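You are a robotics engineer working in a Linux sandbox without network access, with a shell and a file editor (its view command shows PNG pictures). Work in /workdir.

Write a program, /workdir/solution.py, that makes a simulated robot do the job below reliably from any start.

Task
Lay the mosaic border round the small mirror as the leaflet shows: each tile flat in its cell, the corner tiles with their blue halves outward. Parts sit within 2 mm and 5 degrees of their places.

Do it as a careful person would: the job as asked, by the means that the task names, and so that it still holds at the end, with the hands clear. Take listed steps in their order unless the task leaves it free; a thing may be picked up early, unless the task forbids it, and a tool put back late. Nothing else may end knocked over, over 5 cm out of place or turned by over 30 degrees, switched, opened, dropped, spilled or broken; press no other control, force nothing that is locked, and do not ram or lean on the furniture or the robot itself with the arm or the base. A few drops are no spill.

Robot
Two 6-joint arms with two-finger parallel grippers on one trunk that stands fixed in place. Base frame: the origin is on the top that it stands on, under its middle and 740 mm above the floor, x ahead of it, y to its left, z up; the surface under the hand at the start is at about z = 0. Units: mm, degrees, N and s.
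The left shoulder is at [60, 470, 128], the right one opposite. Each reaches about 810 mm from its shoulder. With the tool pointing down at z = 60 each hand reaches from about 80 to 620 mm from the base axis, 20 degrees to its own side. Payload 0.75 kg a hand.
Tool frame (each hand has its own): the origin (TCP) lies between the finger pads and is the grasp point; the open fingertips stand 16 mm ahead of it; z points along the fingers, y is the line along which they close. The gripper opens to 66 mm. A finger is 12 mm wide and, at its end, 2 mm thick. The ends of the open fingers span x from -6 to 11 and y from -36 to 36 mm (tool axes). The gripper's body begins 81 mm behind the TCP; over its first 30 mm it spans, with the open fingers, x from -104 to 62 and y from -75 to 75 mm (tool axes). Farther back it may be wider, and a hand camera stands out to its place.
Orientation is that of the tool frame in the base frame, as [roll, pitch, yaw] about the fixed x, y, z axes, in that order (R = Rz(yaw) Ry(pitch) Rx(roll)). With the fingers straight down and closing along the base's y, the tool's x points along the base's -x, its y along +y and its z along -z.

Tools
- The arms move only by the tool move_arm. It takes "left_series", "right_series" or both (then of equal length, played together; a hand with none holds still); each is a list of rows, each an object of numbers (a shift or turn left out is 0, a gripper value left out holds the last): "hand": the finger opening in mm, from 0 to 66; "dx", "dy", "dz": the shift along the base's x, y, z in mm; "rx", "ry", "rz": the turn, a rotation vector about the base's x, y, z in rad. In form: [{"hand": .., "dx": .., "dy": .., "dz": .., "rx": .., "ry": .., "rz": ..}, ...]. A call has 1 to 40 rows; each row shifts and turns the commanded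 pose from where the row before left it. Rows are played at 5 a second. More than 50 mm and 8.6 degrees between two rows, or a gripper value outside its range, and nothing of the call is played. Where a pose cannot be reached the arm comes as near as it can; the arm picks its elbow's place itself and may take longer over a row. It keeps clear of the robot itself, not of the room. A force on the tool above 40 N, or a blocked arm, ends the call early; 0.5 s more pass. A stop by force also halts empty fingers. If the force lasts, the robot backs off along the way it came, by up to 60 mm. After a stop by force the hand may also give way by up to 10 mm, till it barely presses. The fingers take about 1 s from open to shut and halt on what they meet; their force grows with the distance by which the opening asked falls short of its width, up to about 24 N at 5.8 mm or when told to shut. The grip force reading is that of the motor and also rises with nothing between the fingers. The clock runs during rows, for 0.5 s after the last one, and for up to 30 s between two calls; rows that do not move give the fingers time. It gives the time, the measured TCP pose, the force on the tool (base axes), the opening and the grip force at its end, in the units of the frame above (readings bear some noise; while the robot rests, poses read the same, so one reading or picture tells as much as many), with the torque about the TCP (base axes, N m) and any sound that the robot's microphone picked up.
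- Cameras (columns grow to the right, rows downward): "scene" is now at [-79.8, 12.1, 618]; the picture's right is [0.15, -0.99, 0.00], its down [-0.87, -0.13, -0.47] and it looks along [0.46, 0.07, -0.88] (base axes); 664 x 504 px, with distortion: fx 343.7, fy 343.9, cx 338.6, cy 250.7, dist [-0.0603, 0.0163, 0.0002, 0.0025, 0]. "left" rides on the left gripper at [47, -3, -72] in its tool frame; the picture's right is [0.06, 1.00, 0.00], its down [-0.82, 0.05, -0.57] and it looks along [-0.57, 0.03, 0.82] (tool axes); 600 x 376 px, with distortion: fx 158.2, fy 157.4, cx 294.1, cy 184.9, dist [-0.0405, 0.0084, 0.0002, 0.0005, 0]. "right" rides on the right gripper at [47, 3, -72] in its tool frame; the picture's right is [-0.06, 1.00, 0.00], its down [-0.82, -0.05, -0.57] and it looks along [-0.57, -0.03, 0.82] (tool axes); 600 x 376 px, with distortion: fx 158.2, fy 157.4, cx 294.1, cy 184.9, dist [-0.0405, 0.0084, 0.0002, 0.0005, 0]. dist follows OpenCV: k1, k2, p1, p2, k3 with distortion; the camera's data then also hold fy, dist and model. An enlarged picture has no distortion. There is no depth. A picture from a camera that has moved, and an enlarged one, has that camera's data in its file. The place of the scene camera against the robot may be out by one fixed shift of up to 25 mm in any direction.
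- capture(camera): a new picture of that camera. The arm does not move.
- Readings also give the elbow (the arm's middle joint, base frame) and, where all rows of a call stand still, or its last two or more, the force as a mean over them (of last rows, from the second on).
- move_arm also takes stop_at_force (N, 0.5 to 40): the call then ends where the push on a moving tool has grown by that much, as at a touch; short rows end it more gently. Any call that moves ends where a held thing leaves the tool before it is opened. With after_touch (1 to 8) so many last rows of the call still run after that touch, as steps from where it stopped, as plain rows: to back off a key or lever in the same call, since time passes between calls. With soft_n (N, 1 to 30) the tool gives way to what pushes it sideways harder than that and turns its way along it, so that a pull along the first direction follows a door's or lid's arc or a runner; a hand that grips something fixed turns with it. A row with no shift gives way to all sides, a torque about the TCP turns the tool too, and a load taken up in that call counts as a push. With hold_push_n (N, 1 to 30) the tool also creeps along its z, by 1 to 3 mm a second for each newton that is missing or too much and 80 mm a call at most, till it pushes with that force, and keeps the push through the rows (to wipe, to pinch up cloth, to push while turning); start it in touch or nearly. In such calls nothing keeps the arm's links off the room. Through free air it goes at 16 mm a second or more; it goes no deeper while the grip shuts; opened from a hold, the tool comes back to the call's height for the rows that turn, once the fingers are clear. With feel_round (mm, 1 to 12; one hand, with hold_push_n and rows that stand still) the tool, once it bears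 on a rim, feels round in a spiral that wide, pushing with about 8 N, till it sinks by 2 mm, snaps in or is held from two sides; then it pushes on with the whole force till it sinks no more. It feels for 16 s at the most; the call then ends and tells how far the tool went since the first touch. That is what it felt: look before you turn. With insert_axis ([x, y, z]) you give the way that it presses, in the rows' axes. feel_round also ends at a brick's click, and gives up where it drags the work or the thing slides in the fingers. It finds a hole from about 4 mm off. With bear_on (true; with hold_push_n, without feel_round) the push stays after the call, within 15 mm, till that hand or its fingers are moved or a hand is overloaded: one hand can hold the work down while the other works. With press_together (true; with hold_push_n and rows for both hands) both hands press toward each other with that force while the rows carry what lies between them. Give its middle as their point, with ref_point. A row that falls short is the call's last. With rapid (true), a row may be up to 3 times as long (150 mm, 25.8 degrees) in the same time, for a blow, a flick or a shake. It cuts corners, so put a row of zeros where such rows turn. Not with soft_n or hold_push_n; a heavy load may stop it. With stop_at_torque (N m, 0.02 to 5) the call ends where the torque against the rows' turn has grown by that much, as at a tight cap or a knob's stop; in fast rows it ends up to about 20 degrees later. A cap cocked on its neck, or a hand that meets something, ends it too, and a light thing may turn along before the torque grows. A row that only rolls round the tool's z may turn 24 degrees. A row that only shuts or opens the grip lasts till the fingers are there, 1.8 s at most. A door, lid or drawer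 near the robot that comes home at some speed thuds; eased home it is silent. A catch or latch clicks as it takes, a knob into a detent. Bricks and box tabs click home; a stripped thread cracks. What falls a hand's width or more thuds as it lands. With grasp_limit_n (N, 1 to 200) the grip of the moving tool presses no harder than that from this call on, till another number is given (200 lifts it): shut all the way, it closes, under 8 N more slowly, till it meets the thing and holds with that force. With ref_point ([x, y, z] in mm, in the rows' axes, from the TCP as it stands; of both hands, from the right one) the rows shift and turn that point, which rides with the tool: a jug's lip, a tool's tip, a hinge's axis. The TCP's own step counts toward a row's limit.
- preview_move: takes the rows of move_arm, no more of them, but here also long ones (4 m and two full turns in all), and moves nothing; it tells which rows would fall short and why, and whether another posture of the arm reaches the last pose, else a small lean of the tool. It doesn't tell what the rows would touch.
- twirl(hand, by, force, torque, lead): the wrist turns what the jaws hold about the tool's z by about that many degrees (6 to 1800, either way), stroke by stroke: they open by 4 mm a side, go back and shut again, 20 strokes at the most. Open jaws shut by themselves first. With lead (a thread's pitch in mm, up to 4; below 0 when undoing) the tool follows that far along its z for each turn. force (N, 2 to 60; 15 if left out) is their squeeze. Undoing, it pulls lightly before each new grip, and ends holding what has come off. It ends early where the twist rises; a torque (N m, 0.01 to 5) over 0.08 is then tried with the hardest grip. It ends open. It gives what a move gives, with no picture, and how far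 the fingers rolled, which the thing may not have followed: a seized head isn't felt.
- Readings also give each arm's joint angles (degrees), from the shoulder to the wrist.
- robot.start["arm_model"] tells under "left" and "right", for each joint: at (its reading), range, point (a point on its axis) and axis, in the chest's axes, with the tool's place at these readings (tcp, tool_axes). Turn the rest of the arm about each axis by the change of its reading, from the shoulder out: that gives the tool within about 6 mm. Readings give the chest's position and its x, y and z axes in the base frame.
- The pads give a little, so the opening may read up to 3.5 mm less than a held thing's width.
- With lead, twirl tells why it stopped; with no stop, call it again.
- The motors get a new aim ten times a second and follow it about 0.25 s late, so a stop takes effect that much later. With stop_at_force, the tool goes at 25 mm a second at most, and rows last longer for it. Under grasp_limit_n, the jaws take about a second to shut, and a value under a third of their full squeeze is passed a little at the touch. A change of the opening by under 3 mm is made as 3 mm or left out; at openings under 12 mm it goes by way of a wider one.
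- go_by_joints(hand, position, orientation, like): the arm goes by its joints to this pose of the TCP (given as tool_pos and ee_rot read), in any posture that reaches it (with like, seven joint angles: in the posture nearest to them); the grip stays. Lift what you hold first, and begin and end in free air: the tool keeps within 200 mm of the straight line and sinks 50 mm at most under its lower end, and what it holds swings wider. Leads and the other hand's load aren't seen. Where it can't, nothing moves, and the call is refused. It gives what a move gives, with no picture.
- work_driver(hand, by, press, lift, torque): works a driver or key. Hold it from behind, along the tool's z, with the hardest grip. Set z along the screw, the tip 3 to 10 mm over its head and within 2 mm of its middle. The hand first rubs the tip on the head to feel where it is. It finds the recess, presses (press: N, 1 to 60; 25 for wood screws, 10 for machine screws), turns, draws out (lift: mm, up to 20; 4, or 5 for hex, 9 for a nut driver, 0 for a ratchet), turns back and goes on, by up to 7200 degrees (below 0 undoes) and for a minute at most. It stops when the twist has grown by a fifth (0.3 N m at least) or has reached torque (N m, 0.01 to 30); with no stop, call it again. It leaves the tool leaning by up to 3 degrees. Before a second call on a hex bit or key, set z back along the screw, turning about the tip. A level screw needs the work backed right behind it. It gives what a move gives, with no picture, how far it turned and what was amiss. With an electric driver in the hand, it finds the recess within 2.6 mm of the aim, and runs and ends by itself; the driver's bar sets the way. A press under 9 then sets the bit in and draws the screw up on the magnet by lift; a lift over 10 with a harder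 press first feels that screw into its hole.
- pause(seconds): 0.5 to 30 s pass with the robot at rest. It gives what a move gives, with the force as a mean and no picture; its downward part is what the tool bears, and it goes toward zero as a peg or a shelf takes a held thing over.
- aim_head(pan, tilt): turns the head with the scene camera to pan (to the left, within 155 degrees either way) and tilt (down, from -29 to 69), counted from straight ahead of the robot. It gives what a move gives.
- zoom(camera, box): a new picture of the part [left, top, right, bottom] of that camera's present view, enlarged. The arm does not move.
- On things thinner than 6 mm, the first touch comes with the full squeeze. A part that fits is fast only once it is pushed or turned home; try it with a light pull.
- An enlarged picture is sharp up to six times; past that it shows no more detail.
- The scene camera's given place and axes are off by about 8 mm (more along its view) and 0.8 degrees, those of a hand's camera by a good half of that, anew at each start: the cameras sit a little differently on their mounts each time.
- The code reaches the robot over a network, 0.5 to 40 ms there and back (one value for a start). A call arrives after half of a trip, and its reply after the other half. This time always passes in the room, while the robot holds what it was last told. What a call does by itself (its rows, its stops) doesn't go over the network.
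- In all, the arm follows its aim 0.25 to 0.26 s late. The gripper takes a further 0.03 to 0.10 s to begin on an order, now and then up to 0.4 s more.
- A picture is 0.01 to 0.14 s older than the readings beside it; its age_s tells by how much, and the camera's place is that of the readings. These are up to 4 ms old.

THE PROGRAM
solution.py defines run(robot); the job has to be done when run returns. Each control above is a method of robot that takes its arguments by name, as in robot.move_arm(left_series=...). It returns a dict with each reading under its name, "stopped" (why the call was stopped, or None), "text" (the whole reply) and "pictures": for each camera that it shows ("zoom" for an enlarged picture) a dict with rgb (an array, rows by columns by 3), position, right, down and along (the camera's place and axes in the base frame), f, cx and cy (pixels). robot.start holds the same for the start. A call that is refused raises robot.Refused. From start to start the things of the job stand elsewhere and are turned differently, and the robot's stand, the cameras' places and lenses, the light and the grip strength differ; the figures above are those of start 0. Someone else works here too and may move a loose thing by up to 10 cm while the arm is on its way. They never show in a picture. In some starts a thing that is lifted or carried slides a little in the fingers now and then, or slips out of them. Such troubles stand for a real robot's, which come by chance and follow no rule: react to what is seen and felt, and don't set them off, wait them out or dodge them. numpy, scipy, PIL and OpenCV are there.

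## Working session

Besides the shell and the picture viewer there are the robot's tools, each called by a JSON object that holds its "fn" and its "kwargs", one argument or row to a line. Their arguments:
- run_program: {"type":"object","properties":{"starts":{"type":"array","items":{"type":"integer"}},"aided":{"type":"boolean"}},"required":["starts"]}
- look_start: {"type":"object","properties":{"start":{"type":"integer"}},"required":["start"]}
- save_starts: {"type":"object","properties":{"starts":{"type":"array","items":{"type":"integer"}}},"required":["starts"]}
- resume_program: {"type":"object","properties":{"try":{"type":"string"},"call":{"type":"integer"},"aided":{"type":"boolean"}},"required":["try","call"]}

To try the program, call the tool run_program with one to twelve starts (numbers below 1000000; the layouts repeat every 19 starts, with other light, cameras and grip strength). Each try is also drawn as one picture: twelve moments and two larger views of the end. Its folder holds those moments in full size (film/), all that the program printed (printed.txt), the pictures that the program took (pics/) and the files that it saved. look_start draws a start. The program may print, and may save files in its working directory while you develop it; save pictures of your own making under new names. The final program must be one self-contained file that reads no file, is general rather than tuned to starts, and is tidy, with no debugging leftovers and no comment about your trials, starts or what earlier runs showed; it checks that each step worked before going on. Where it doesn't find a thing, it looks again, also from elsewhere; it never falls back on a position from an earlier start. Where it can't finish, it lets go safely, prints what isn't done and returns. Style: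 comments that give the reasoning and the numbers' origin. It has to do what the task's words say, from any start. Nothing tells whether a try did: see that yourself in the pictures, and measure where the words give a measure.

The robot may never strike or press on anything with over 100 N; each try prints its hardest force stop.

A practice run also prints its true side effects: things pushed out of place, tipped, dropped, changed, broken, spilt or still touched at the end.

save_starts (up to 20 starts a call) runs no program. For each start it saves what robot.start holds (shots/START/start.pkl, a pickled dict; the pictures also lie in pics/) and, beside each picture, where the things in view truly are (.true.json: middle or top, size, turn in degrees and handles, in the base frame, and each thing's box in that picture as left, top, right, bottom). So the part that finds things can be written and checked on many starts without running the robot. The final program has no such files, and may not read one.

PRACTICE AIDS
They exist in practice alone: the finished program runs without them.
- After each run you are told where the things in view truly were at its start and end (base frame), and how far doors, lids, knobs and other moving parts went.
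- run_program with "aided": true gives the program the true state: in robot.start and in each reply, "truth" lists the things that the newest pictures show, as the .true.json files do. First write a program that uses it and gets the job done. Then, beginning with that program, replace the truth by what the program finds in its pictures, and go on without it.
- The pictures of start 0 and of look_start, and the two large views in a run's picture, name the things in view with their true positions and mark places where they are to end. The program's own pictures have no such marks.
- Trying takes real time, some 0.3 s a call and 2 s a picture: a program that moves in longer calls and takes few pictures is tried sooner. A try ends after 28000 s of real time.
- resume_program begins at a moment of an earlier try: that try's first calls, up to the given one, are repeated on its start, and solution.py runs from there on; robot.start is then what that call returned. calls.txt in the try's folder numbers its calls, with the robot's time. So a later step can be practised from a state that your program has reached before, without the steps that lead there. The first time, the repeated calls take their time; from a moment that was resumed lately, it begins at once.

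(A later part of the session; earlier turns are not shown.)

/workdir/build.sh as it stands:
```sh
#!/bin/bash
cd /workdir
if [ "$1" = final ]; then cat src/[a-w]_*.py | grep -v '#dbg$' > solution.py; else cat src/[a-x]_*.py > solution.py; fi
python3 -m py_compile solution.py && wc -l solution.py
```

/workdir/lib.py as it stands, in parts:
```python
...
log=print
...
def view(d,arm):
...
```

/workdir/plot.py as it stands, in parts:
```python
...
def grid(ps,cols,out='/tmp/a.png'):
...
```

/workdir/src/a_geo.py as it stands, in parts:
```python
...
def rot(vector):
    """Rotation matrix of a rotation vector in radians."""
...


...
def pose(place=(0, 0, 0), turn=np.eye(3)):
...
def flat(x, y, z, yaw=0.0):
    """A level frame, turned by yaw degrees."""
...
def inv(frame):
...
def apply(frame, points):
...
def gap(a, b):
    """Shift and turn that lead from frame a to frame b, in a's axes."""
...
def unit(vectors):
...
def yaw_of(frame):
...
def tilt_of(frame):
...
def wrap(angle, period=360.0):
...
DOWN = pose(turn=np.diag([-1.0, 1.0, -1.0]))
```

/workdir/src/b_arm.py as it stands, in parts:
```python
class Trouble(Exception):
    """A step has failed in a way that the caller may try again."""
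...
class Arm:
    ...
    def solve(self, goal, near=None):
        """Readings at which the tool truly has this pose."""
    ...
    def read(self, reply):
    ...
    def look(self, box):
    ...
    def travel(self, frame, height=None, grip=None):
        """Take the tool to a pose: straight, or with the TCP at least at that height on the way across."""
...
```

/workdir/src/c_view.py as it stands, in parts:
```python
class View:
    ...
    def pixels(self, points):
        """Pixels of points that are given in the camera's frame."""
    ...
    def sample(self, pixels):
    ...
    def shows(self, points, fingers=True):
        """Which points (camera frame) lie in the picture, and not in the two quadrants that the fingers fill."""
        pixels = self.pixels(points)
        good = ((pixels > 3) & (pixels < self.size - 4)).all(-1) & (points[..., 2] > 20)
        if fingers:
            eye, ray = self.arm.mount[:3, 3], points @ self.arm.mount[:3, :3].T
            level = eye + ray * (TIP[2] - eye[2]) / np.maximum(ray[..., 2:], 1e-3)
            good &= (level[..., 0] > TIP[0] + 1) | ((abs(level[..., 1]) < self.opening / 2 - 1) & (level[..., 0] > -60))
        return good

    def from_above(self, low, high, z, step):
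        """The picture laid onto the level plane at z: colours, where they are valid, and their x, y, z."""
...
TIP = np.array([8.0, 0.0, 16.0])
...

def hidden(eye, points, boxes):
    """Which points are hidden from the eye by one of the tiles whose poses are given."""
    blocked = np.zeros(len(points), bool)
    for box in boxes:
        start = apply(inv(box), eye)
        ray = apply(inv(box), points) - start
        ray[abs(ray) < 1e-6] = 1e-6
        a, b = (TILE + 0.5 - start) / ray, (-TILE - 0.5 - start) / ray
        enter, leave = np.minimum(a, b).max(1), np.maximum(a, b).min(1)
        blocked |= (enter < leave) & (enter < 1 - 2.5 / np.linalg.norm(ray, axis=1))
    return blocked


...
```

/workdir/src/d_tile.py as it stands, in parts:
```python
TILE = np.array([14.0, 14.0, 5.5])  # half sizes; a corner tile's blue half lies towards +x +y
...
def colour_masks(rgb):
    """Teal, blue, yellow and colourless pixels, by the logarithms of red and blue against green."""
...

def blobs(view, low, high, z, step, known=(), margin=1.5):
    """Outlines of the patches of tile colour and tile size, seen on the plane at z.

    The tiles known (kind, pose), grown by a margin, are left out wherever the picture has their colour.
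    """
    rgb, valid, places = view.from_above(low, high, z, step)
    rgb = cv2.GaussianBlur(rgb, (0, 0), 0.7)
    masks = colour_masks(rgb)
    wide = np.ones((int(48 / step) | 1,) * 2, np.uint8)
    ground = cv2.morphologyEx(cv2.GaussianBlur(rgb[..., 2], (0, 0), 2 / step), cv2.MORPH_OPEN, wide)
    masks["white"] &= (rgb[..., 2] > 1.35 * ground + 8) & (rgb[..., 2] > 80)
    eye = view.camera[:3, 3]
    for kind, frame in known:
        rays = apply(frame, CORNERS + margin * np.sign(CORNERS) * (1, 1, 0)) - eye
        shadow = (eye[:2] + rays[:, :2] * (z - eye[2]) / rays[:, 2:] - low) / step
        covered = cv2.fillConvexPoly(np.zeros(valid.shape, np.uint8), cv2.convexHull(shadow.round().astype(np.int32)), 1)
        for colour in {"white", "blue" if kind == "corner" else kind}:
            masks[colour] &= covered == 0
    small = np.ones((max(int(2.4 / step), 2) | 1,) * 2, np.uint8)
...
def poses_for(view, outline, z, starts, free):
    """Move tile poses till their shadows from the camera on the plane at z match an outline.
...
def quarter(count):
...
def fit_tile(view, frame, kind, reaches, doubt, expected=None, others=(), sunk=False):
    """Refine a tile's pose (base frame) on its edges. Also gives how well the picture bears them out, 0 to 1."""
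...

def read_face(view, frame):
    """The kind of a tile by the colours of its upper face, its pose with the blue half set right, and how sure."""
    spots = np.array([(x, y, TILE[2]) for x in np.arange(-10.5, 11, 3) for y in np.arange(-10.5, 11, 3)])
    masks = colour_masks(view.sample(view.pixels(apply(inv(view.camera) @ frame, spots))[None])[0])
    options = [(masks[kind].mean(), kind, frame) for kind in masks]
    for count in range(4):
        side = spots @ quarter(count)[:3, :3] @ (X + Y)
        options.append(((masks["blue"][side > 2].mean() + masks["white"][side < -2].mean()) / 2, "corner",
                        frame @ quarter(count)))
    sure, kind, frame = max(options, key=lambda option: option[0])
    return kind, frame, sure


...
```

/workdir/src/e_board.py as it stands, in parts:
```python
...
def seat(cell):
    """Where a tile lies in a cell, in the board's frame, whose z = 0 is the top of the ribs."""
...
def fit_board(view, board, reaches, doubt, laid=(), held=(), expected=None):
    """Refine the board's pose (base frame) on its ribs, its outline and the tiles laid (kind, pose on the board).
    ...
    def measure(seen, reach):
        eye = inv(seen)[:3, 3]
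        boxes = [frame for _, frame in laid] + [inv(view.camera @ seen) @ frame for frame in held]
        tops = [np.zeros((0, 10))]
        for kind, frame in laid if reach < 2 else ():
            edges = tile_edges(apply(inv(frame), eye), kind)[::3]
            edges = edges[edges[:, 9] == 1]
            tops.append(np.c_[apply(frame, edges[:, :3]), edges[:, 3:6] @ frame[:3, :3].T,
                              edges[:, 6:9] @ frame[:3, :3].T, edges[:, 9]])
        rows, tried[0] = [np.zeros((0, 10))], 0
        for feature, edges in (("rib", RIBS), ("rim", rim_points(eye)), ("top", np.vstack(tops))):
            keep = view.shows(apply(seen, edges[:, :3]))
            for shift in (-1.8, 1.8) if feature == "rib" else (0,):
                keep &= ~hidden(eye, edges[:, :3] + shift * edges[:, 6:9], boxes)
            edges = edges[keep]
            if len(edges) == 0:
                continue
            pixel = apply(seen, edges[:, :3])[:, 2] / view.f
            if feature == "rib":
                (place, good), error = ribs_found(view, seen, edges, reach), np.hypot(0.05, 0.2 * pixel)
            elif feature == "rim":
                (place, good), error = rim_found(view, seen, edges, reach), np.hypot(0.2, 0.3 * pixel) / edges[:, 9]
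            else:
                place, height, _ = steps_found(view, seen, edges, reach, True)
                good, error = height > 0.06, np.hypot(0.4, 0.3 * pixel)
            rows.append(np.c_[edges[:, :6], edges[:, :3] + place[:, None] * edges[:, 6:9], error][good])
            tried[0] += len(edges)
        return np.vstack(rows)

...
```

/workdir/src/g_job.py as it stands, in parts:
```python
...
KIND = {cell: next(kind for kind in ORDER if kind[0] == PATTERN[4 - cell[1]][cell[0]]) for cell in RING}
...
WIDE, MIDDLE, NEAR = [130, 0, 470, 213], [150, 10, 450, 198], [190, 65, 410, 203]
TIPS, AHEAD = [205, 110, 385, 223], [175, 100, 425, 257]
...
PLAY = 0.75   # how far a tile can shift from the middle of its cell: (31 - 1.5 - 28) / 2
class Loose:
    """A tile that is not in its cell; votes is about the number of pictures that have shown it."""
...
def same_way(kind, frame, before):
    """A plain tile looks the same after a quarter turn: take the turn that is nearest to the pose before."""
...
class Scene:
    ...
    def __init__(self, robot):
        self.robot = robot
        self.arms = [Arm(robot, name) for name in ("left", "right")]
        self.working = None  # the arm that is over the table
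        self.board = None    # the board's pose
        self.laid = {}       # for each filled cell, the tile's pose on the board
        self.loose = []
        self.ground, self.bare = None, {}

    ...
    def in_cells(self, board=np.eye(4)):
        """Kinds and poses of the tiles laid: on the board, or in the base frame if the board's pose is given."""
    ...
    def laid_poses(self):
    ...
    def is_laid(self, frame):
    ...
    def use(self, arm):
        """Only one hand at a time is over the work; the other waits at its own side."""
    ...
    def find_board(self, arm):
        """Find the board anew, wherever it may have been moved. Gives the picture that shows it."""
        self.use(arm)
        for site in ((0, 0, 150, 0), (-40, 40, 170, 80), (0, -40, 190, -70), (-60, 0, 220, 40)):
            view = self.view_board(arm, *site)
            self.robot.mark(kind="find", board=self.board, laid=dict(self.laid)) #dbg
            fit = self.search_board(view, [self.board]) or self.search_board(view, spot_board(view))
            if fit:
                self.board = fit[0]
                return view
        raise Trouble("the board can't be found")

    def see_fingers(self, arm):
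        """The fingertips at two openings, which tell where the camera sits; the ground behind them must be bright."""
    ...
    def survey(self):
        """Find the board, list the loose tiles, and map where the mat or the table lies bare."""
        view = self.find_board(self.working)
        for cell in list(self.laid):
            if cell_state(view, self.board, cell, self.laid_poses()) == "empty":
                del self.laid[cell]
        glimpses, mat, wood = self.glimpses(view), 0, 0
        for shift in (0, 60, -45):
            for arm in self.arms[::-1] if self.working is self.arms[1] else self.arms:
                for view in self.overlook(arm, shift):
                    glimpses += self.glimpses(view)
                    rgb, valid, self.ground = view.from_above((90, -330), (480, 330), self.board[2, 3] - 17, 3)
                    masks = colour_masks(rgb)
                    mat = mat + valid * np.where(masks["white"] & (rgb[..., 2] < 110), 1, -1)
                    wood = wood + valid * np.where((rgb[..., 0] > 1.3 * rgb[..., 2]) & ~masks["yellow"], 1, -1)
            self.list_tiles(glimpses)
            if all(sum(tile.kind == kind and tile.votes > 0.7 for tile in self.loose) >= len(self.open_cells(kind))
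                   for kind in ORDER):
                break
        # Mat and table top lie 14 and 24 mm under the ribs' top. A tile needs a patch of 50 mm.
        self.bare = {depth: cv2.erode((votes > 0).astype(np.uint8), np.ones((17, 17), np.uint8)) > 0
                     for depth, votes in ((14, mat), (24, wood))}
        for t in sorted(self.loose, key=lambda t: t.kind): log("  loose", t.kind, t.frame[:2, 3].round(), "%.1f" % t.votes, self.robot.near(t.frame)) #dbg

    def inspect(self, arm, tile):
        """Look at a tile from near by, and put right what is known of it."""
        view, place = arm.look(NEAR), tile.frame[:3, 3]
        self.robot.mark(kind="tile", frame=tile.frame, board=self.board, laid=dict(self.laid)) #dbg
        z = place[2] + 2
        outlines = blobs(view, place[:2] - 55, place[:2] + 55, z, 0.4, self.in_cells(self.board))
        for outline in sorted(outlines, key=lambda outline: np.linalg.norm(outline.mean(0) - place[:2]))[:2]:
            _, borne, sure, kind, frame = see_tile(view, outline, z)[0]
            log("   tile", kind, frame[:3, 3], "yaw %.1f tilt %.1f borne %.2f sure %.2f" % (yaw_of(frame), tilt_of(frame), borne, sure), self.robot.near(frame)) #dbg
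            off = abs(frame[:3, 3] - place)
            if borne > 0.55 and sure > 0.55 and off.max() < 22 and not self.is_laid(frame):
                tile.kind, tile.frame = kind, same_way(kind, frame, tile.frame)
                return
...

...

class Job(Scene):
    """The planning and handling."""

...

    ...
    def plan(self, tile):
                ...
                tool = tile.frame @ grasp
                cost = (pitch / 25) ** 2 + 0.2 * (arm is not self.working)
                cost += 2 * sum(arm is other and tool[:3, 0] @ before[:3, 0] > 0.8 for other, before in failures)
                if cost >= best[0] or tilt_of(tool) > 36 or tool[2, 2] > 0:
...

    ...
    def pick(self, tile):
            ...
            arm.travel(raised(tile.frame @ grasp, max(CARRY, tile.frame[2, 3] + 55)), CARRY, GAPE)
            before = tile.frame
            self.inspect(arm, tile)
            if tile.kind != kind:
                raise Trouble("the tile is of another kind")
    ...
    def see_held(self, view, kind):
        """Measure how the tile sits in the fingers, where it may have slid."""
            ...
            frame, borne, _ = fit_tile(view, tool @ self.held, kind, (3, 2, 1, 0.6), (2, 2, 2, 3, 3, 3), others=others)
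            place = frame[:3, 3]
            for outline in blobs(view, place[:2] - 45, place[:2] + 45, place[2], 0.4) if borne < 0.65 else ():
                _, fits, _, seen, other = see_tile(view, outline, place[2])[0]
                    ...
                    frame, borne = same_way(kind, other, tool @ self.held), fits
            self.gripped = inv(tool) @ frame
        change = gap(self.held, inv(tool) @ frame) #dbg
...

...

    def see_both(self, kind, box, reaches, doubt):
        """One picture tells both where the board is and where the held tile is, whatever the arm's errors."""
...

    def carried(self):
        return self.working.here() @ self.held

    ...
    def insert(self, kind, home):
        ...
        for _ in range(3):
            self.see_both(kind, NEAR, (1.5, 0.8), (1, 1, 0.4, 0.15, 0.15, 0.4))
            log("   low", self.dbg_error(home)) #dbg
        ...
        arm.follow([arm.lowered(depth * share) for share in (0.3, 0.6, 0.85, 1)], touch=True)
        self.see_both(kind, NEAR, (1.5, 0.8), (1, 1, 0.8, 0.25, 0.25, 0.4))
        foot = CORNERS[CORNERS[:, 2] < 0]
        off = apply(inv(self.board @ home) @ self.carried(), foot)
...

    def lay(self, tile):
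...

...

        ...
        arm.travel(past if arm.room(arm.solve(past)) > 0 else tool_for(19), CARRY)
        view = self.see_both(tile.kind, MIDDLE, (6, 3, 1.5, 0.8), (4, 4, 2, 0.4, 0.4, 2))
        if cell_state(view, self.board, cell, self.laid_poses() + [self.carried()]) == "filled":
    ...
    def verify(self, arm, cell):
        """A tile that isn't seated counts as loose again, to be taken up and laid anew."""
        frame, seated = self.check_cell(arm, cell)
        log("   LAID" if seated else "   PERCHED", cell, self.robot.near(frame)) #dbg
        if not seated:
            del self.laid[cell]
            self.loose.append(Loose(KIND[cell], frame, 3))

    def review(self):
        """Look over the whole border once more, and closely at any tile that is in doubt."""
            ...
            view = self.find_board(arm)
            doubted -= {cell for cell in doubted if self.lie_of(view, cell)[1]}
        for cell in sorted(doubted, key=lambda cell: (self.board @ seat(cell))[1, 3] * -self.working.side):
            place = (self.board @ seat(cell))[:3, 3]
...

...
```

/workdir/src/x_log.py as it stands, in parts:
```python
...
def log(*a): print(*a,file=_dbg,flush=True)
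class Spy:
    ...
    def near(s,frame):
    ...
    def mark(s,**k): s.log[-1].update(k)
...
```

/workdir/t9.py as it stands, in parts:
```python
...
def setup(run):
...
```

View /tmp/a.png

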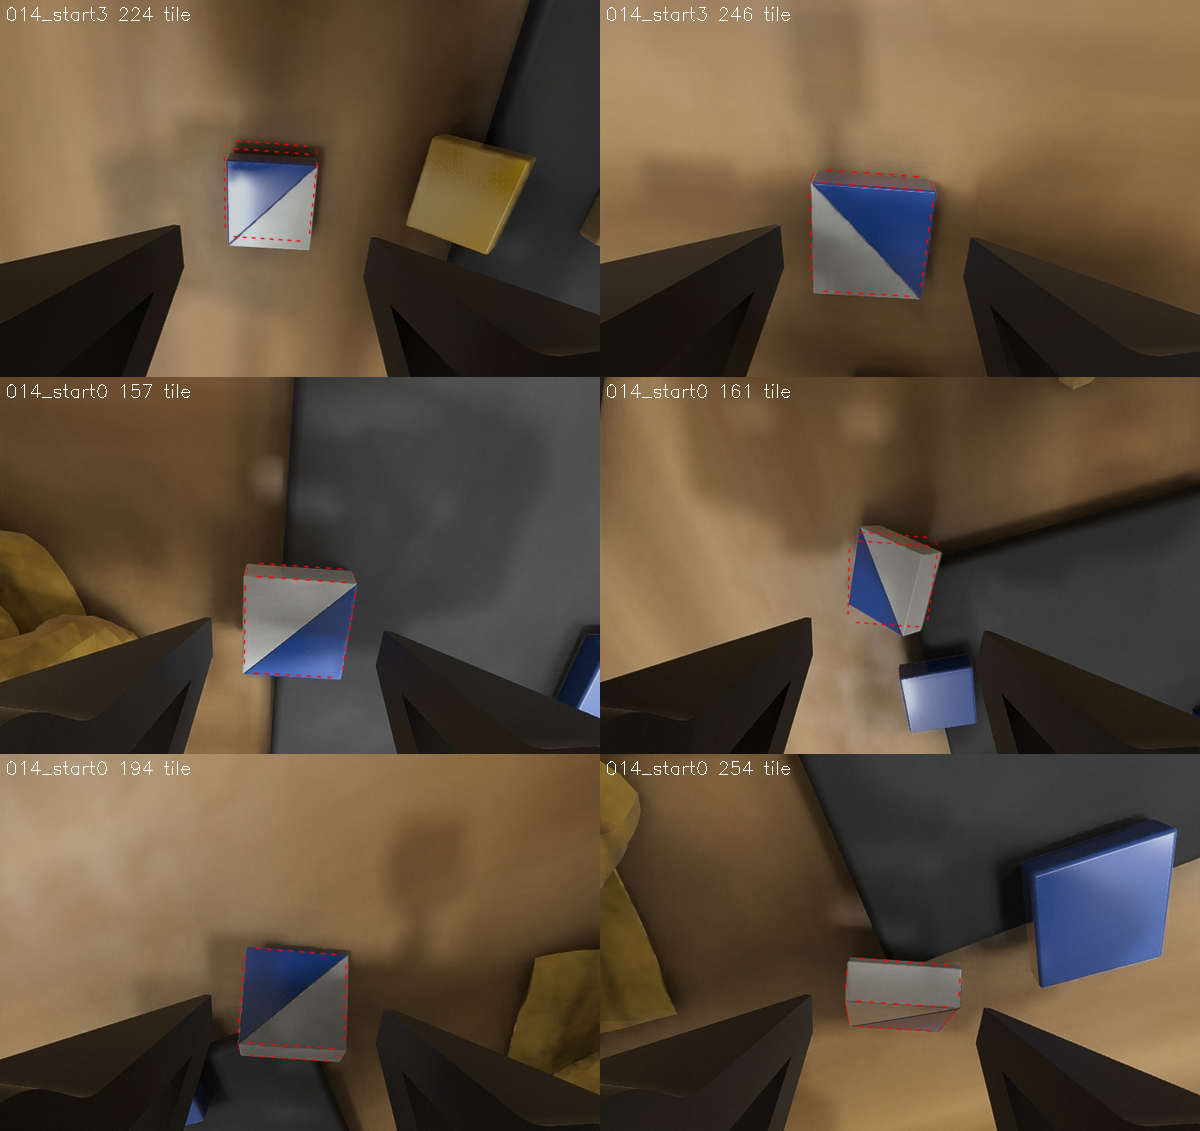

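```bash
cd /workdir; python3 - <<'E'
p='src/c_view.py'; s=open(p).read()
s=s.replace("""(level[..., 0] > TIP[0] + 1) | ((abs(level[..., 1]) < self.opening / 2 - 1) & (level[..., 0] > -60))""","""(level[..., 0] > TIP[0] + 1) | (abs(level[..., 1]) < self.opening / 2 - 1)""")
s=s.replace('''def hidden(eye, points, boxes):
    """Which points are hidden from the eye by one of the tiles whose poses are given."""''','''def hidden(eye, points, boxes, spare=2.5):
    """Which points are hidden from the eye by one of the tiles whose poses are given, but for the last few mm."""''')
s=s.replace("(enter < 1 - 2.5 / np.linalg.norm(ray, axis=1))","(enter < 1 - spare / np.linalg.norm(ray, axis=1))")
open(p,'w').write(s)

p='src/e_board.py'; s=open(p).read()
s=s.replace('''            for shift in (-1.8, 1.8) if feature == "rib" else (0,):
                keep &= ~hidden(eye, edges[:, :3] + shift * edges[:, 6:9], boxes)
''','''            # A rib needs bare wood on both sides: next to a tile it is confused with its image in the glaze.
            for shift in (-2, 2) if feature == "rib" else (0,):
                keep &= ~hidden(eye, edges[:, :3] + shift * edges[:, 6:9], boxes, 2.5 * (feature == "top"))
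''')
open(p,'w').write(s)

p='src/d_tile.py'; s=open(p).read()
s=s.replace("def blobs(view, low, high, z, step, known=(), margin=1.5):","def blobs(view, low, high, z, step, known=(), margin=1.5, contrast=1.35):")
s=s.replace("(rgb[..., 2] > 1.35 * ground + 8)","(rgb[..., 2] > contrast * ground + 8)")
old=s[s.index("def read_face"):]
new='''def read_face(view, frame, expected=None):
    """The kind of a tile by the colours of its upper face, its pose with the blue half set right, and how sure.

    Glare turns any colour white, so a little colour speaks against a white tile, and the kind expected has a lead.
    """
    spots = np.array([(x, y, TILE[2]) for x in np.arange(-10.5, 11, 3) for y in np.arange(-10.5, 11, 3)])
    masks = colour_masks(view.sample(view.pixels(apply(inv(view.camera) @ frame, spots))[None])[0])
    options = [(masks[kind].mean(), kind, frame) for kind in ("teal", "yellow", "blue")]
    options.append((masks["white"].mean() - 1.5 * max(share for share, _, _ in options), "white", frame))
    for count in range(4):
        side = spots @ quarter(count)[:3, :3] @ (X + Y)
        options.append(((masks["blue"][side > 2].mean() + masks["white"][side < -2].mean()) / 2, "corner",
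                        frame @ quarter(count)))
    sure, kind, frame = max(options, key=lambda option: option[0] + 0.2 * (option[1] == expected))
    return kind, frame, sure


def see_tile(view, outline, z, expected):
    """The tile behind an outline, lying flat if its edges bear that out and else any way.

    Returns a score, how well its edges are borne out, how sure its kind is, the kind and the pose.
    """
    centre = np.r_[(outline.max(0) + outline.min(0)) / 2, z]
    level = [flat(*centre, yaw) for yaw in (0, 30, 60)]
    leaning = [pose(centre, rot(np.radians(tilt) * flat(0, 0, 0, way)[:3, 0]) @ start[:3, :3])
               for tilt in (25, 65) for way in range(0, 360, 60) for start in level]
    guesses = [(poses_for(view, outline, z, level, np.array([1, 1, 1, 0, 0, 1]))[0][1], 0.7)]
    for error, frame in poses_for(view, outline, z, leaning, np.ones(6)):
        if len(guesses) < 7 and all(frame[:3, 2] @ other[:3, 2] < 0.99 for other, _ in guesses):
            guesses.append((frame, 15))
    results = []
    for frame, slack in guesses:
        kind, frame, _ = read_face(view, frame, expected)
        frame, borne, score = fit_tile(view, frame, kind, (2.5, 1.5, 0.8), (5, 5, 8, slack, slack, 15))
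        kind, frame, sure = read_face(view, frame, expected)
        results.append((score + 10 * sure + (2 if slack < 1 else 0), borne, sure, kind, frame))
    return max(results, key=lambda result: result[0])


def find_tile(view, frame, kind, known=()):
    """The tile that lies within 22 mm of a pose, as see_tile gives it; None if there is none.

    In shade a white half is hardly brighter than the mat, and the mat's sheen is hardly darker than a white half.
    So other contrasts are tried till the fit is a good one.
    """
    place, found, tried = frame[:3, 3], [], []
    for contrast in (1.35, 1.12, 1.7):
        for outline in blobs(view, place[:2] - 55, place[:2] + 55, place[2] + 2, 0.4, known, contrast=contrast):
            span = np.r_[outline.min(0), outline.max(0)]
            if abs(outline.mean(0) - place[:2]).max() < 30 and all(abs(span - other).max() > 1 for other in tried):
                tried.append(span)
                found.append(see_tile(view, outline, place[2] + 2, kind))
        found = [fit for fit in found if fit[1] > 0.55 and fit[2] > 0.5 and abs(fit[4][:3, 3] - place).max() < 22]
        if any(fit[1] > 0.85 for fit in found):
            break
    return max(found, key=lambda fit: fit[0], default=None)
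'''
s=s.replace(old,new)
open(p,'w').write(s)
E
cat > t19.py <<'E'
from t9 import *
import time
for run in sys.argv[1:]:
    rb,arms=setup(run)
    for d in rb.Z:
        if d['kind']!='tile':continue
        v=view(d,arms[d['hand']]);t=time.time()
        f=find_tile(v,d['frame'],None,[(KIND[c],d['board']@x) for c,x in d['laid'].items()])
        h=v.camera[2,3]
        if f is None or f[1]<.88 or f[2]<.9: print(run,d['n'],'h %.0f'%h,None if f is None else ('%.1f %.2f %.2f'%f[:3],f[3],f[4][:3,3]-d['frame'][:3,3],'tilt %.1f'%tilt_of(f[4])),'%.1fs'%(time.time()-t))
E
python3 t19.py 014_start0 014_start3
```

```text
014_start0 161 h 156 None 0.0s
014_start0 194 h 123 None 0.1s
014_start0 230 h 122 ('18.3 0.59 0.91', 'blue', array([-5.83,  3.34,  0.76]), 'tilt 89.9') 0.1s
014_start0 250 h 146 ('38.0 0.87 1.00', 'corner', array([-0.28, -0.38, -3.13]), 'tilt 43.8') 0.1s
014_start0 254 h 114 ('24.0 0.83 1.00', 'white', array([-0.74, -2.64, -7.27]), 'tilt 59.5') 0.1s
014_start0 286 h 155 ('36.4 0.84 1.00', 'corner', array([ 1.21,  0.59, -3.44]), 'tilt 43.2') 0.1s
014_start0 290 h 113 ('18.9 0.64 1.00', 'white', array([ -3.16,  -1.55, -13.57]), 'tilt 65.5') 0.1s
014_start0 322 h 156 ('36.6 0.84 1.00', 'corner', array([ 1.06,  1.1 , -3.86]), 'tilt 43.6') 0.1s
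014_start0 326 h 123 None 0.1s
014_start0 346 h 156 ('38.2 0.88 1.00', 'corner', array([ 0.89,  0.36, -2.59]), 'tilt 44.5') 0.1s
014_start0 351 h 112 ('21.2 0.72 1.00', 'white', array([-0.09, -2.45, -5.6 ]), 'tilt 59.7') 0.1s
014_start0 383 h 154 ('36.7 0.85 1.00', 'corner', array([ 1.1 ,  1.03, -3.7 ]), 'tilt 43.9') 0.1s
014_start0 387 h 123 None 0.1s
014_start0 419 h 156 ('37.0 0.85 1.00', 'corner', array([ 0.74,  0.39, -3.06]), 'tilt 43.2') 0.1s
014_start0 423 h 114 ('23.4 0.81 1.00', 'white', array([-0.75,  0.63, -9.28]), 'tilt 59.4') 0.1s
014_start0 455 h 155 ('36.7 0.85 1.00', 'corner', array([ 0.98,  0.7 , -4.14]), 'tilt 43.8') 0.1s
014_start0 459 h 123 None 0.1s
014_start0 491 h 155 ('37.0 0.85 1.00', 'corner', array([ 0.69,  0.36, -3.36]), 'tilt 43.1') 0.1s
014_start0 495 h 112 ('23.7 0.82 1.00', 'white', array([ 0.19, -0.14, -7.62]), 'tilt 59.7') 0.1s
014_start0 527 h 156 ('36.6 0.84 1.00', 'corner', array([ 0.84,  1.41, -3.79]), 'tilt 43.3') 0.1s
014_start0 531 h 123 None 0.1s
014_start0 563 h 155 ('36.9 0.85 1.00', 'corner', array([ 0.75,  1.14, -3.53]), 'tilt 43.8') 0.1s
014_start0 568 h 111 ('22.9 0.79 1.00', 'white', array([ -4.32,  -0.85, -13.56]), 'tilt 59.4') 0.1s
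014_start0 600 h 155 ('36.9 0.85 1.00', 'corner', array([ 0.5 ,  0.31, -2.85]), 'tilt 43.1') 0.1s
014_start0 604 h 124 None 0.1s
014_start0 636 h 156 ('36.7 0.84 1.00', 'corner', array([ 0.66,  0.93, -3.43]), 'tilt 43.1') 0.1s
014_start0 640 h 114 ('23.5 0.81 1.00', 'white', array([-0.22,  0.2 , -9.06]), 'tilt 59.6') 0.1s
014_start0 660 h 157 ('37.0 0.85 1.00', 'corner', array([ 0.21,  0.95, -3.09]), 'tilt 44.4') 0.1s
014_start0 664 h 123 None 0.1s
014_start0 696 h 156 ('35.7 0.82 1.00', 'corner', array([ 1.03,  0.34, -3.36]), 'tilt 43.5') 0.1s
014_start0 700 h 114 ('24.1 0.83 1.00', 'white', array([ -4.8 ,  -0.5 , -16.58]), 'tilt 64.6') 0.1s
014_start0 720 h 156 ('37.7 0.87 1.00', 'corner', array([ 0.7 ,  0.16, -2.86]), 'tilt 44.4') 0.1s
014_start0 722 h 159 ('35.1 0.87 1.00', 'corner', array([ 0.63, -0.72,  0.5 ]), 'tilt 43.9') 0.1s
014_start0 724 h 123 None 0.1s
014_start3 100 h 113 ('33.4 0.83 1.00', 'corner', array([-0.83,  0.1 ,  0.33]), 'tilt 31.8') 0.1s
014_start3 224 h 147 ('39.2 0.98 0.75', 'corner', array([ 0.79, -4.46, -3.52]), 'tilt 0.7') 0.1s
014_start3 388 h 132 ('29.8 0.82 1.00', 'teal', array([-0.84,  0.28, -0.47]), 'tilt 0.2') 0.1s
014_start3 425 h 132 ('26.9 0.73 1.00', 'teal', array([ 0.13, -0.52, -2.28]), 'tilt 0.7') 0.1s
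014_start3 546 h 148 ('31.8 0.88 1.00', 'teal', array([  2.77,   6.2 , -11.19]), 'tilt 0.1') 0.1s
014_start3 549 h 107 ('31.5 0.87 1.00', 'teal', array([0.23, 0.66, 0.28]), 'tilt 0.3') 0.1s
014_start3 775 h 158 ('31.1 0.86 1.00', 'teal', array([ 2.28,  0.97, -3.39]), 'tilt 0.5') 0.1s
014_start3 956 h 131 ('31.1 0.86 1.00', 'teal', array([-0.37,  0.57,  0.14]), 'tilt 0.3') 0.1s
014_start3 1301 h 129 ('29.9 0.83 1.00', 'teal', array([0.4 , 4.04, 1.05]), 'tilt 0.2') 0.1s
014_start3 1440 h 147 ('29.6 0.85 0.89', 'teal', array([  2.  ,   1.88, -13.78]), 'tilt 0.5') 0.2s
014_start3 1442 h 103 ('29.2 0.86 0.83', 'teal', array([0.01, 0.28, 1.43]), 'tilt 0.9') 0.1s
```

```bash
cd /workdir; cat > t20.py <<'E'
from t9 import *
ims=[]
for a in sys.argv[1:]:
    run,ns=a.split(':');ns=[int(n) for n in ns.split(',')]
    rb,arms=setup(run)
    for n in ns:
        d=[d for d in rb.Z if d['n']<=n][-1]
        v=view(d,arms[d['hand']]);p=d['frame'][:3,3];step=.4
        rgb,valid,pl=v.from_above(p[:2]-55,p[:2]+55,p[2]+2,step);rgb=cv2.GaussianBlur(rgb,(0,0),.7)
        m=colour_masks(rgb);wide=np.ones((121,121),np.uint8)
        g=cv2.morphologyEx(cv2.GaussianBlur(rgb[...,2],(0,0),5),cv2.MORPH_OPEN,wide)
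        ims.append(rgb[...,::-1].clip(0,255).astype(np.uint8)*valid[...,None])
        ims.append((np.dstack([m['blue'],m['white'],m['white']&(rgb[...,2]>1.12*g+8)&(rgb[...,2]>80)])*255).astype(np.uint8))
        ims.append(np.dstack([rgb[...,2]*1.5]*3).clip(0,255).astype(np.uint8));ims.append(np.dstack([g*1.5]*3).clip(0,255).astype(np.uint8))
        print(rgb[137,110:170:6].round().tolist(),g[137,137])
grid(ims,4)
E
python3 t20.py 014_start0:161,194,157
```

```text
[[43.0, 69.0, 131.0], [44.0, 68.0, 130.0], [42.0, 67.0, 127.0], [41.0, 61.0, 114.0], [143.0, 143.0, 137.0], [133.0, 131.0, 125.0], [126.0, 123.0, 117.0], [121.0, 119.0, 112.0], [120.0, 118.0, 111.0], [128.0, 126.0, 120.0]] 35.69197
[[35.0, 51.0, 95.0], [32.0, 46.0, 83.0], [30.0, 40.0, 69.0], [27.0, 35.0, 58.0], [73.0, 72.0, 71.0], [86.0, 84.0, 79.0], [84.0, 82.0, 77.0], [81.0, 80.0, 75.0], [76.0, 74.0, 69.0], [73.0, 72.0, 67.0]] 30.681942
[[61.0, 89.0, 157.0], [43.0, 70.0, 134.0], [32.0, 61.0, 122.0], [31.0, 56.0, 114.0], [105.0, 108.0, 116.0], [123.0, 121.0, 115.0], [125.0, 124.0, 118.0], [132.0, 131.0, 126.0], [137.0, 136.0, 130.0], [140.0, 139.0, 132.0]] 48.48197
```

View /tmp/a.png

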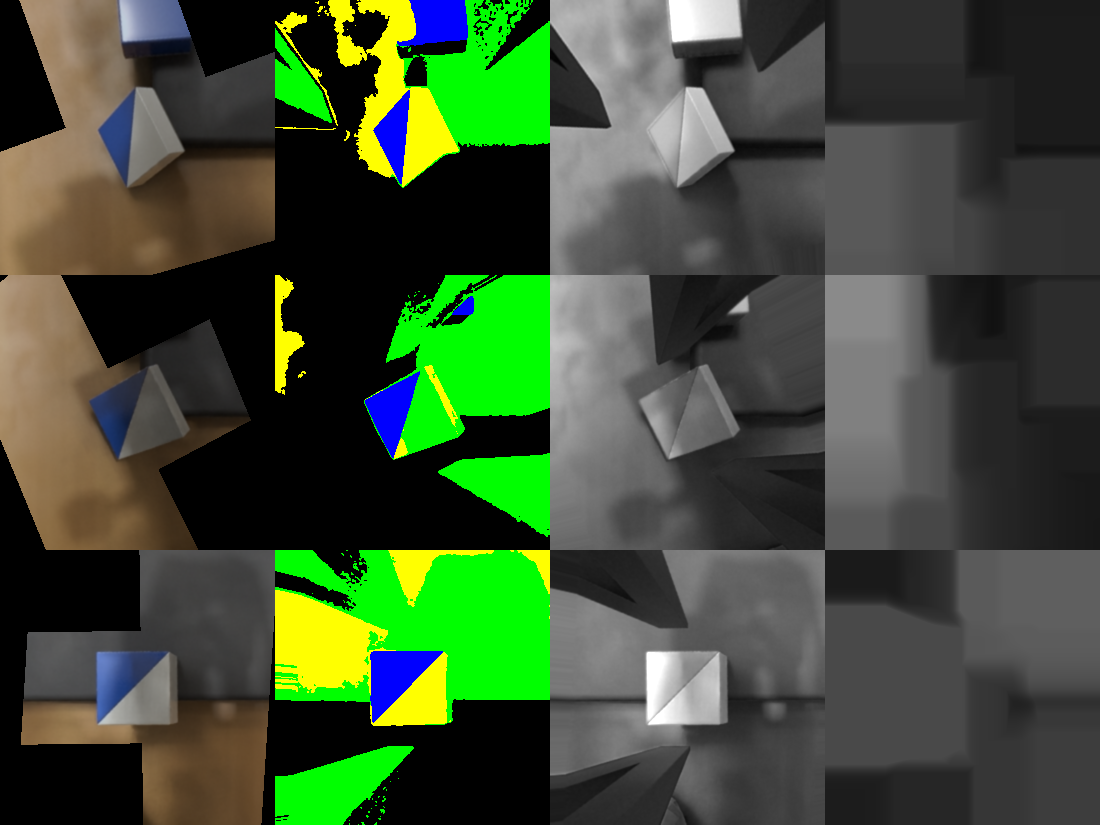

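```bash
cd /workdir; python3 - <<'E'
p='src/d_tile.py'; s=open(p).read()
s=s.replace("margin=1.5, contrast=1.35):","margin=1.5, white=(80, 0.7)):")
s=s.replace("""    masks["white"] &= (rgb[..., 2] > contrast * ground + 8) & (rgb[..., 2] > 80)
""","""    masks["white"] &= rgb[..., 2] > np.maximum(1.35 * ground + 8, np.maximum(white[0], white[1] * rgb[..., 1]))
""")
s=s.replace("""    The tiles known (kind, pose), grown by a margin, are left out wherever the picture has their colour.
""","""    The tiles known (kind, pose), grown by a margin, are left out wherever the picture has their colour.
    white gives the least blue that counts as white: as a level (the mat is 60), and as a share of the green.
""")
s=s.replace("""    for contrast in (1.35, 1.12, 1.7):
        for outline in blobs(view, place[:2] - 55, place[:2] + 55, place[2] + 2, 0.4, known, contrast=contrast):""","""    for white in ((80, 0.7), (100, 0.85), (60, 0.85), (125, 0.85), (80, 0.85), (160, 0.85)):
        for outline in blobs(view, place[:2] - 55, place[:2] + 55, place[2] + 2, 0.4, known, white=white):""")
s=s.replace("""    In shade a white half is hardly brighter than the mat, and the mat's sheen is hardly darker than a white half.
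    So other contrasts are tried till the fit is a good one.""","""    A white half in shade is as dark as the mat, and the sheen on mat or table is as pale as a white half.
    So other limits for white are tried till the fit is a good one.""")
open(p,'w').write(s)
E
python3 t19.py 014_start0 014_start3 | grep -v "tilt 4[34]"
```

```text
014_start0 254 h 114 ('24.7 0.85 1.00', 'white', array([ -4.47,   0.95, -17.79]), 'tilt 64.8') 0.2s
014_start0 290 h 113 ('24.6 0.85 1.00', 'white', array([ -4.33,   1.09, -16.6 ]), 'tilt 64.6') 0.2s
014_start0 351 h 112 ('22.2 0.76 1.00', 'white', array([ -0.98,   1.9 , -10.51]), 'tilt 59.7') 0.2s
014_start0 423 h 114 ('23.4 0.81 1.00', 'white', array([-0.75,  0.63, -9.28]), 'tilt 59.4') 0.2s
014_start0 495 h 112 ('23.7 0.82 1.00', 'white', array([ 0.19, -0.14, -7.62]), 'tilt 59.7') 0.2s
014_start0 568 h 111 ('22.9 0.79 1.00', 'white', array([ -4.32,  -0.85, -13.56]), 'tilt 59.4') 0.2s
014_start0 640 h 114 ('23.5 0.81 1.00', 'white', array([-0.22,  0.2 , -9.06]), 'tilt 59.6') 0.2s
014_start0 700 h 114 ('24.1 0.83 1.00', 'white', array([ -4.8 ,  -0.5 , -16.58]), 'tilt 64.6') 0.2s
014_start3 100 h 113 ('33.4 0.83 1.00', 'corner', array([-0.83,  0.1 ,  0.33]), 'tilt 31.8') 0.2s
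014_start3 224 h 147 ('39.2 0.98 0.75', 'corner', array([ 0.79, -4.46, -3.52]), 'tilt 0.7') 0.1s
014_start3 388 h 132 ('29.8 0.82 1.00', 'teal', array([-0.84,  0.28, -0.47]), 'tilt 0.2') 0.2s
014_start3 425 h 132 ('26.9 0.73 1.00', 'teal', array([ 0.13, -0.52, -2.28]), 'tilt 0.7') 0.2s
014_start3 546 h 148 ('31.8 0.88 1.00', 'teal', array([  2.77,   6.2 , -11.19]), 'tilt 0.1') 0.1s
014_start3 549 h 107 ('31.5 0.87 1.00', 'teal', array([0.23, 0.66, 0.28]), 'tilt 0.3') 0.1s
014_start3 775 h 158 ('31.1 0.86 1.00', 'teal', array([ 2.28,  0.97, -3.39]), 'tilt 0.5') 0.1s
014_start3 956 h 131 ('31.1 0.86 1.00', 'teal', array([-0.37,  0.57,  0.14]), 'tilt 0.3') 0.1s
014_start3 1301 h 129 ('29.9 0.83 1.00', 'teal', array([0.4 , 4.04, 1.05]), 'tilt 0.2') 0.2s
014_start3 1440 h 147 ('29.6 0.85 0.89', 'teal', array([  2.  ,   1.88, -13.78]), 'tilt 0.5') 0.1s
014_start3 1442 h 103 ('29.2 0.86 0.83', 'teal', array([0.01, 0.28, 1.43]), 'tilt 0.9') 0.1s
```

```bash
cd /workdir; python3 - <<'E'
p='src/g_job.py'; s=open(p).read()
def sub(a,b):
    global s
    assert s.count(a)==1,(s.count(a),a)
    s=s.replace(a,b)
def between(a,b,new):
    global s
    i=s.index(a); j=s.index(b,i); s=s[:i]+new+s[j:]
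sub("""        self.board = None    # the board's pose
""","""        self.board = None    # the board's pose, as last seen
        self.plane = None    # the same, as last seen whole
""")
sub("""            if fit:
                self.board = fit[0]
                return view
        raise Trouble("the board can't be found")
""","""            if fit:
                self.board = self.plane = fit[0]
                return view
        raise Trouble("the board can't be found")

    def follow_board(self, view, reaches, held=(), sunk=0.0):
        \"\"\"Refit the board from near by. False if too few of its edges are where they should be.

        Such a picture may show just one strip of the border, which tells little of height and tilt. These are
        taken to be as when the board was last seen whole, within the arm's own errors of 1 mm and 0.3 degrees.
        \"\"\"
        seen = inv(self.plane) @ self.board
        expected = self.plane @ flat(*seen[:2, 3], -sunk, yaw_of(seen))
        doubt = (reaches[0], reaches[0], 1, 0.3, 0.3, reaches[0] / 3)
        board, _, agree, tried = fit_board(view, self.board, reaches, doubt, self.in_cells(), held, expected)
        self.robot.mark(board0=self.board, board=board, plane=self.plane, laid=dict(self.laid)) #dbg
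        log("   board change", gap(self.board, board)[:3], np.degrees(gap(self.board, board)[3:]), "z %.1f" % gap(expected, board)[2], agree, tried) #dbg
        if agree >= max(0.55 * tried, 10):
            self.board = board
        return self.board is board
""")
between("    def inspect(self, arm, tile):","class Job(Scene):",'''    def inspect(self, arm, tile, known=False):
        """Look at a tile from near by, and put right what is known of it."""
        view = arm.look(NEAR)
        self.robot.mark(kind="tile", frame=tile.frame, board=self.board, laid=dict(self.laid)) #dbg
        if known:
            frame, borne, _ = fit_tile(view, tile.frame, tile.kind, (3, 1.5, 0.8), (2, 2, 2, 1.5, 1.5, 1.5), others=self.laid_poses())
            log("   again", frame[:3, 3], "yaw %.1f tilt %.1f borne %.2f" % (yaw_of(frame), tilt_of(frame), borne)) #dbg
            if borne > 0.65:
                tile.frame = frame
                return
        fit = find_tile(view, tile.frame, tile.kind, self.in_cells(self.board))
        if fit is None or self.is_laid(fit[4]):
            raise Trouble("the tile isn't where it was")
        log("   tile", fit[3], fit[4][:3, 3], "yaw %.1f tilt %.1f borne %.2f sure %.2f" % (yaw_of(fit[4]), tilt_of(fit[4]), fit[1], fit[2]), self.robot.near(fit[4])) #dbg
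        tile.kind, tile.frame = fit[3], same_way(fit[3], fit[4], tile.frame)

    def lie_of(self, view, cell):
        """How a cell's tile lies in one picture: its pose on the board, and whether its colours are right.

        None if the picture doesn't bear its edges out.
        """
        others = [self.board @ frame for other, frame in self.laid.items() if other != cell]
        home = self.board @ self.laid[cell]
        frame, borne, _ = fit_tile(view, home, KIND[cell], (2.5, 1.5, 0.8, 0.6), (1.5, 1.5, 1, 3, 3, 3), others=others, sunk=True)
        kind, turned, sure = read_face(view, frame, KIND[cell])
        off = inv(seat(cell)) @ inv(self.board) @ frame #dbg
        log("   lie", cell, off[:3, 3], "yaw %.1f tilt %.1f" % (wrap(yaw_of(off), 90), tilt_of(off)), "%.2f" % borne, kind, "%.2f" % sure) #dbg
        return None if borne < 0.6 else (inv(self.board) @ frame, kind == KIND[cell] and np.allclose(turned, frame))

    def check_cell(self, arm, cell):
        """Whether a cell's tile is seated, from a picture from straight above and one at a slant.

        A tile that is caught on one rib leans by 4 degrees, which shows at a slant. One that is caught on two
        lies flat but 2 mm high, which shows where the two pictures' rays to its face cross.
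        """
        self.use(arm)
        home, sites = self.board @ seat(cell), []
        for yaw in range(0, 360, 45):
            tools = [flat(*home[:3, 3], yaw_of(home) + yaw) @ pose((ahead, 0, 42)) @ DOWN for ahead in (35, -60)]
            angles = [arm.solve(tool) for tool in tools]
            if min(map(arm.room, angles)) > 1:
                # From over the board, the camera sees the most of it.
                sites.append((abs(angles[0][5] - arm.q[5]) / 90 + np.linalg.norm((tools[1] - self.board)[:2, 3]) / 50, tools))
        for _, tools in sorted(sites, key=lambda site: site[0])[:2]:
            looks = []
            for tool, box in zip(tools, (MIDDLE, AHEAD)):
                arm.travel(tool, tool[2, 3], 66)
                view = arm.look(box)
                self.robot.mark(kind="laid", cell=cell) #dbg
                if not self.follow_board(view, (4, 2, 1, 0.8)):
                    self.find_board(arm)
                    break
                looks.append((apply(inv(self.board), view.camera[:3, 3]), self.lie_of(view, cell)))
            if len(looks) == 2 and all(lie for _, lie in looks):
                (above, right), (aslant, also_right) = (lie for _, lie in looks)
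                crossings = [np.cross(np.eye(3), unit(apply(lie[0], Z * TILE[2]) - eye)) for eye, lie in looks]
                face = np.linalg.lstsq(np.vstack(crossings), np.concatenate([c @ eye for c, (eye, _) in zip(crossings, looks)]), rcond=None)[0]
                off = face - apply(seat(cell), Z * TILE[2])
                log("   check", cell, off, "yaw %.1f tilt %.1f" % (wrap(yaw_of(above), 90), tilt_of(aslant)), right, also_right, self.robot.near(self.board @ above)) #dbg
                if (right or also_right) and tilt_of(aslant) < 2.2 and off[2] < 1.1 and abs(off[:2]).max() < 1.6:
                    self.laid[cell] = seat(cell) @ flat(*np.clip(off[:2], -PLAY, PLAY), 0, yaw_of(above))
                    return True
        return False


''')
sub("""                cost = (pitch / 25) ** 2 + 0.2 * (arm is not self.working)
""","""                # Leaning far the one way, the hand camera sees the tile's face edge-on.
                cost = (pitch / 25) ** 2 + max(-pitch - 20, 0) / 15 + 0.2 * (arm is not self.working)
""")
sub("""        before = tile.frame
        self.inspect(arm, tile)
        if np.linalg.norm(gap(before""","""        before = tile.frame
        self.inspect(arm, tile, known=True)
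        if np.linalg.norm(gap(before""")
between("            place = frame[:3, 3]\n            for outline in blobs(view, place[:2] - 45","            self.gripped = inv(tool)",'''            fit = find_tile(view, frame, kind) if borne < 0.65 else None
            if fit and fit[1] > borne and fit[3] == kind:
                frame, borne = same_way(kind, fit[4], tool @ self.held), fit[1]
''')
between("    def see_both(self","    def carried(self)",'''    def see_both(self, kind, box, reaches, sunk=0.0):
        """One picture tells both where the board is and where the held tile is, whatever the arm's errors."""
        view = self.working.look(box)
        self.see_held(view, kind)
        self.robot.mark(kind="both", held=self.held, tkind=kind) #dbg
        if not self.follow_board(view, reaches, [self.carried()], sunk):
            raise Trouble("the board isn't where it was")
        return view

''')
sub("self.see_both(kind, NEAR, (1.5, 0.8), (1, 1, 0.4, 0.15, 0.15, 0.4))","self.see_both(kind, NEAR, (2, 1.2, 0.8))")
sub("""        self.see_both(kind, NEAR, (1.5, 0.8), (1, 1, 0.8, 0.25, 0.25, 0.4))
""","""        # On touching, the arm flexes, and its readings go on down by as much as they say the tile is under the floor.
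        self.see_both(kind, NEAR, (2, 1.2, 0.8), max((self.board @ home - self.carried())[2, 3], 0))
""")
sub("(6, 3, 1.5, 0.8), (4, 4, 2, 0.4, 0.4, 2))","(6, 3, 1.5, 0.8))")
between("        frame, seated = self.check_cell(arm, cell)","    def review(self)",'''        seated = self.check_cell(arm, cell)
        log("   LAID" if seated else "   PERCHED", cell, self.robot.near(self.board @ self.laid[cell])) #dbg
        if not seated:
            self.loose.append(Loose(KIND[cell], self.board @ self.laid.pop(cell), 3))

''')
sub("""            doubted -= {cell for cell in doubted if self.lie_of(view, cell)[1]}
""","""            for cell in list(doubted):
                lie = self.lie_of(view, cell)
                if lie and lie[1] and tilt_of(lie[0]) < 2.2 and abs(gap(self.laid[cell], lie[0])[:3]).max() < 1.5:
                    doubted.remove(cell)
""")
sub("np.ones((17, 17), np.uint8)) > 0","np.ones((17, 17), np.uint8), borderValue=0) > 0")
open(p,'w').write(s)
E
./build.sh
```

```text
1494 solution.py
```

{"fn": "run_program", "kwargs": {
  "starts": [0,3],
  "aided": true
}}

```text
start 0: the program ran to its end; ended at 893 s after 835 calls; force stops 0; side effects: none; picture: runs/015_start0/film.png
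truly, at the start (base frame, mm): small mirror board middle [290.0, 13.0, 17.0], turned -2.0 degrees; two-colour corner tile middle [210.0, 333.0, 13.0], turned -26.0 degrees; two-colour corner tile middle [405.0, -213.0, 16.0], turned -91.0 degrees; two-colour corner tile middle [447.0, -58.0, 16.0], turned -11.0 degrees; two-colour corner tile middle [388.0, 337.0, 14.0], turned 45.0 degrees; teal mosaic tile middle [422.0, 227.0, 16.0], turned -138.0 degrees; yellow mosaic tile middle [235.0, 216.0, 16.0], turned 108.0 degrees; blue mosaic tile middle [441.0, -157.0, 16.0], turned -62.0 degrees; teal mosaic tile middle [206.0, -204.0, 12.0], turned 80.0 degrees; yellow mosaic tile middle [384.0, -159.0, 16.0], turned 46.0 degrees; blue mosaic tile middle [216.0, 283.0, 16.0], turned -5.0 degrees; white mosaic tile middle [427.0, 146.0, 16.0], turned 113.0 degrees; teal mosaic tile middle [311.0, -291.0, 16.0], turned -50.0 degrees; yellow mosaic tile middle [265.0, -129.0, 16.0], turned 63.0 degrees; blue mosaic tile middle [335.0, 229.0, 16.0], turned -86.0 degrees; teal mosaic tile middle [335.0, 163.0, 16.0], turned -99.0 degrees
truly, at the end (base frame, mm): small mirror board middle [290.0, 13.0, 17.0], turned -2.0 degrees; two-colour corner tile middle [215.0, 78.0, 28.0], turned -92.0 degrees; two-colour corner tile middle [211.0, -46.0, 28.0], turned -2.0 degrees; two-colour corner tile middle [366.0, -51.0, 28.0], turned 89.0 degrees; two-colour corner tile middle [369.0, 73.0, 28.0], turned 178.0 degrees; teal mosaic tile middle [246.0, 77.0, 28.0], turned -2.0 degrees; yellow mosaic tile middle [368.0, 41.0, 28.0], turned -1.0 degrees; blue mosaic tile middle [212.0, 15.0, 28.0], turned -91.0 degrees; teal mosaic tile middle [338.0, 74.0, 28.0], turned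 88.0 degrees; yellow mosaic tile middle [211.0, -15.0, 28.0], turned -3.0 degrees; blue mosaic tile middle [303.0, -50.0, 28.0], turned -2.0 degrees; white mosaic tile middle [366.0, -20.0, 28.0], turned -2.0 degrees; teal mosaic tile middle [334.0, -50.0, 28.0], turned -92.0 degrees; yellow mosaic tile middle [273.0, -49.0, 28.0], turned -92.0 degrees; blue mosaic tile middle [277.0, 76.0, 28.0], turned -91.0 degrees; teal mosaic tile middle [242.0, -47.0, 28.0], turned 87.0 degrees
The border is laid.

start 3: the program ran to its end; ended at 1034 s after 970 calls; force stops 0; side effects: none; picture: runs/015_start3/film.png
truly, at the start (base frame, mm): small mirror board middle [335.0, 58.0, 17.0], turned -90.0 degrees; two-colour corner tile middle [381.0, 369.0, 16.0], turned 59.0 degrees; two-colour corner tile middle [405.0, -163.0, 16.0], turned -91.0 degrees; two-colour corner tile middle [335.0, -163.0, 16.0], turned -81.0 degrees; two-colour corner tile middle [209.0, 364.0, 13.0], turned 165.0 degrees; teal mosaic tile middle [412.0, 202.0, 16.0], turned 2.0 degrees; yellow mosaic tile middle [218.0, 286.0, 16.0], turned -56.0 degrees; blue mosaic tile middle [423.0, -73.0, 16.0], turned 126.0 degrees; teal mosaic tile middle [405.0, -229.0, 16.0], turned 86.0 degrees; yellow mosaic tile middle [327.0, 224.0, 16.0], turned -35.0 degrees; blue mosaic tile middle [312.0, 359.0, 16.0], turned 108.0 degrees; white mosaic tile middle [450.0, 264.0, 16.0], turned -1.0 degrees; teal mosaic tile middle [204.0, -245.0, 11.0], turned 103.0 degrees; yellow mosaic tile middle [211.0, 67.0, 14.0], turned 161.0 degrees; blue mosaic tile middle [335.0, 279.0, 16.0], turned -86.0 degrees; yellow mosaic tile middle [210.0, -30.0, 13.0], turned 87.0 degrees
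truly, at the end (base frame, mm): small mirror board middle [335.0, 58.0, 17.0], turned -90.0 degrees; two-colour corner tile middle [273.0, 135.0, 28.0], turned -90.0 degrees; two-colour corner tile middle [397.0, 135.0, 28.0], turned -179.0 degrees; two-colour corner tile middle [396.0, -20.0, 28.0], turned 90.0 degrees; two-colour corner tile middle [273.0, -19.0, 28.0], turned 0.0 degrees; teal mosaic tile middle [397.0, 104.0, 28.0], turned 0.0 degrees; yellow mosaic tile middle [397.0, 43.0, 28.0], turned -90.0 degrees; blue mosaic tile middle [273.0, 43.0, 28.0], turned -90.0 degrees; teal mosaic tile middle [272.0, 104.0, 28.0], turned -90.0 degrees; yellow mosaic tile middle [304.0, 136.0, 28.0], turned 180.0 degrees; blue mosaic tile middle [335.0, 136.0, 28.0], turned 180.0 degrees; white mosaic tile middle [304.0, -19.0, 28.0], turned 0.0 degrees; teal mosaic tile middle [397.0, 11.0, 28.0], turned -90.0 degrees; yellow mosaic tile middle [273.0, 74.0, 28.0], turned -90.0 degrees; blue mosaic tile middle [397.0, 73.0, 28.0], turned -89.0 degrees; teal mosaic tile middle [273.0, 12.0, 28.0], turned 180.0 degrees
The border is laid.
```

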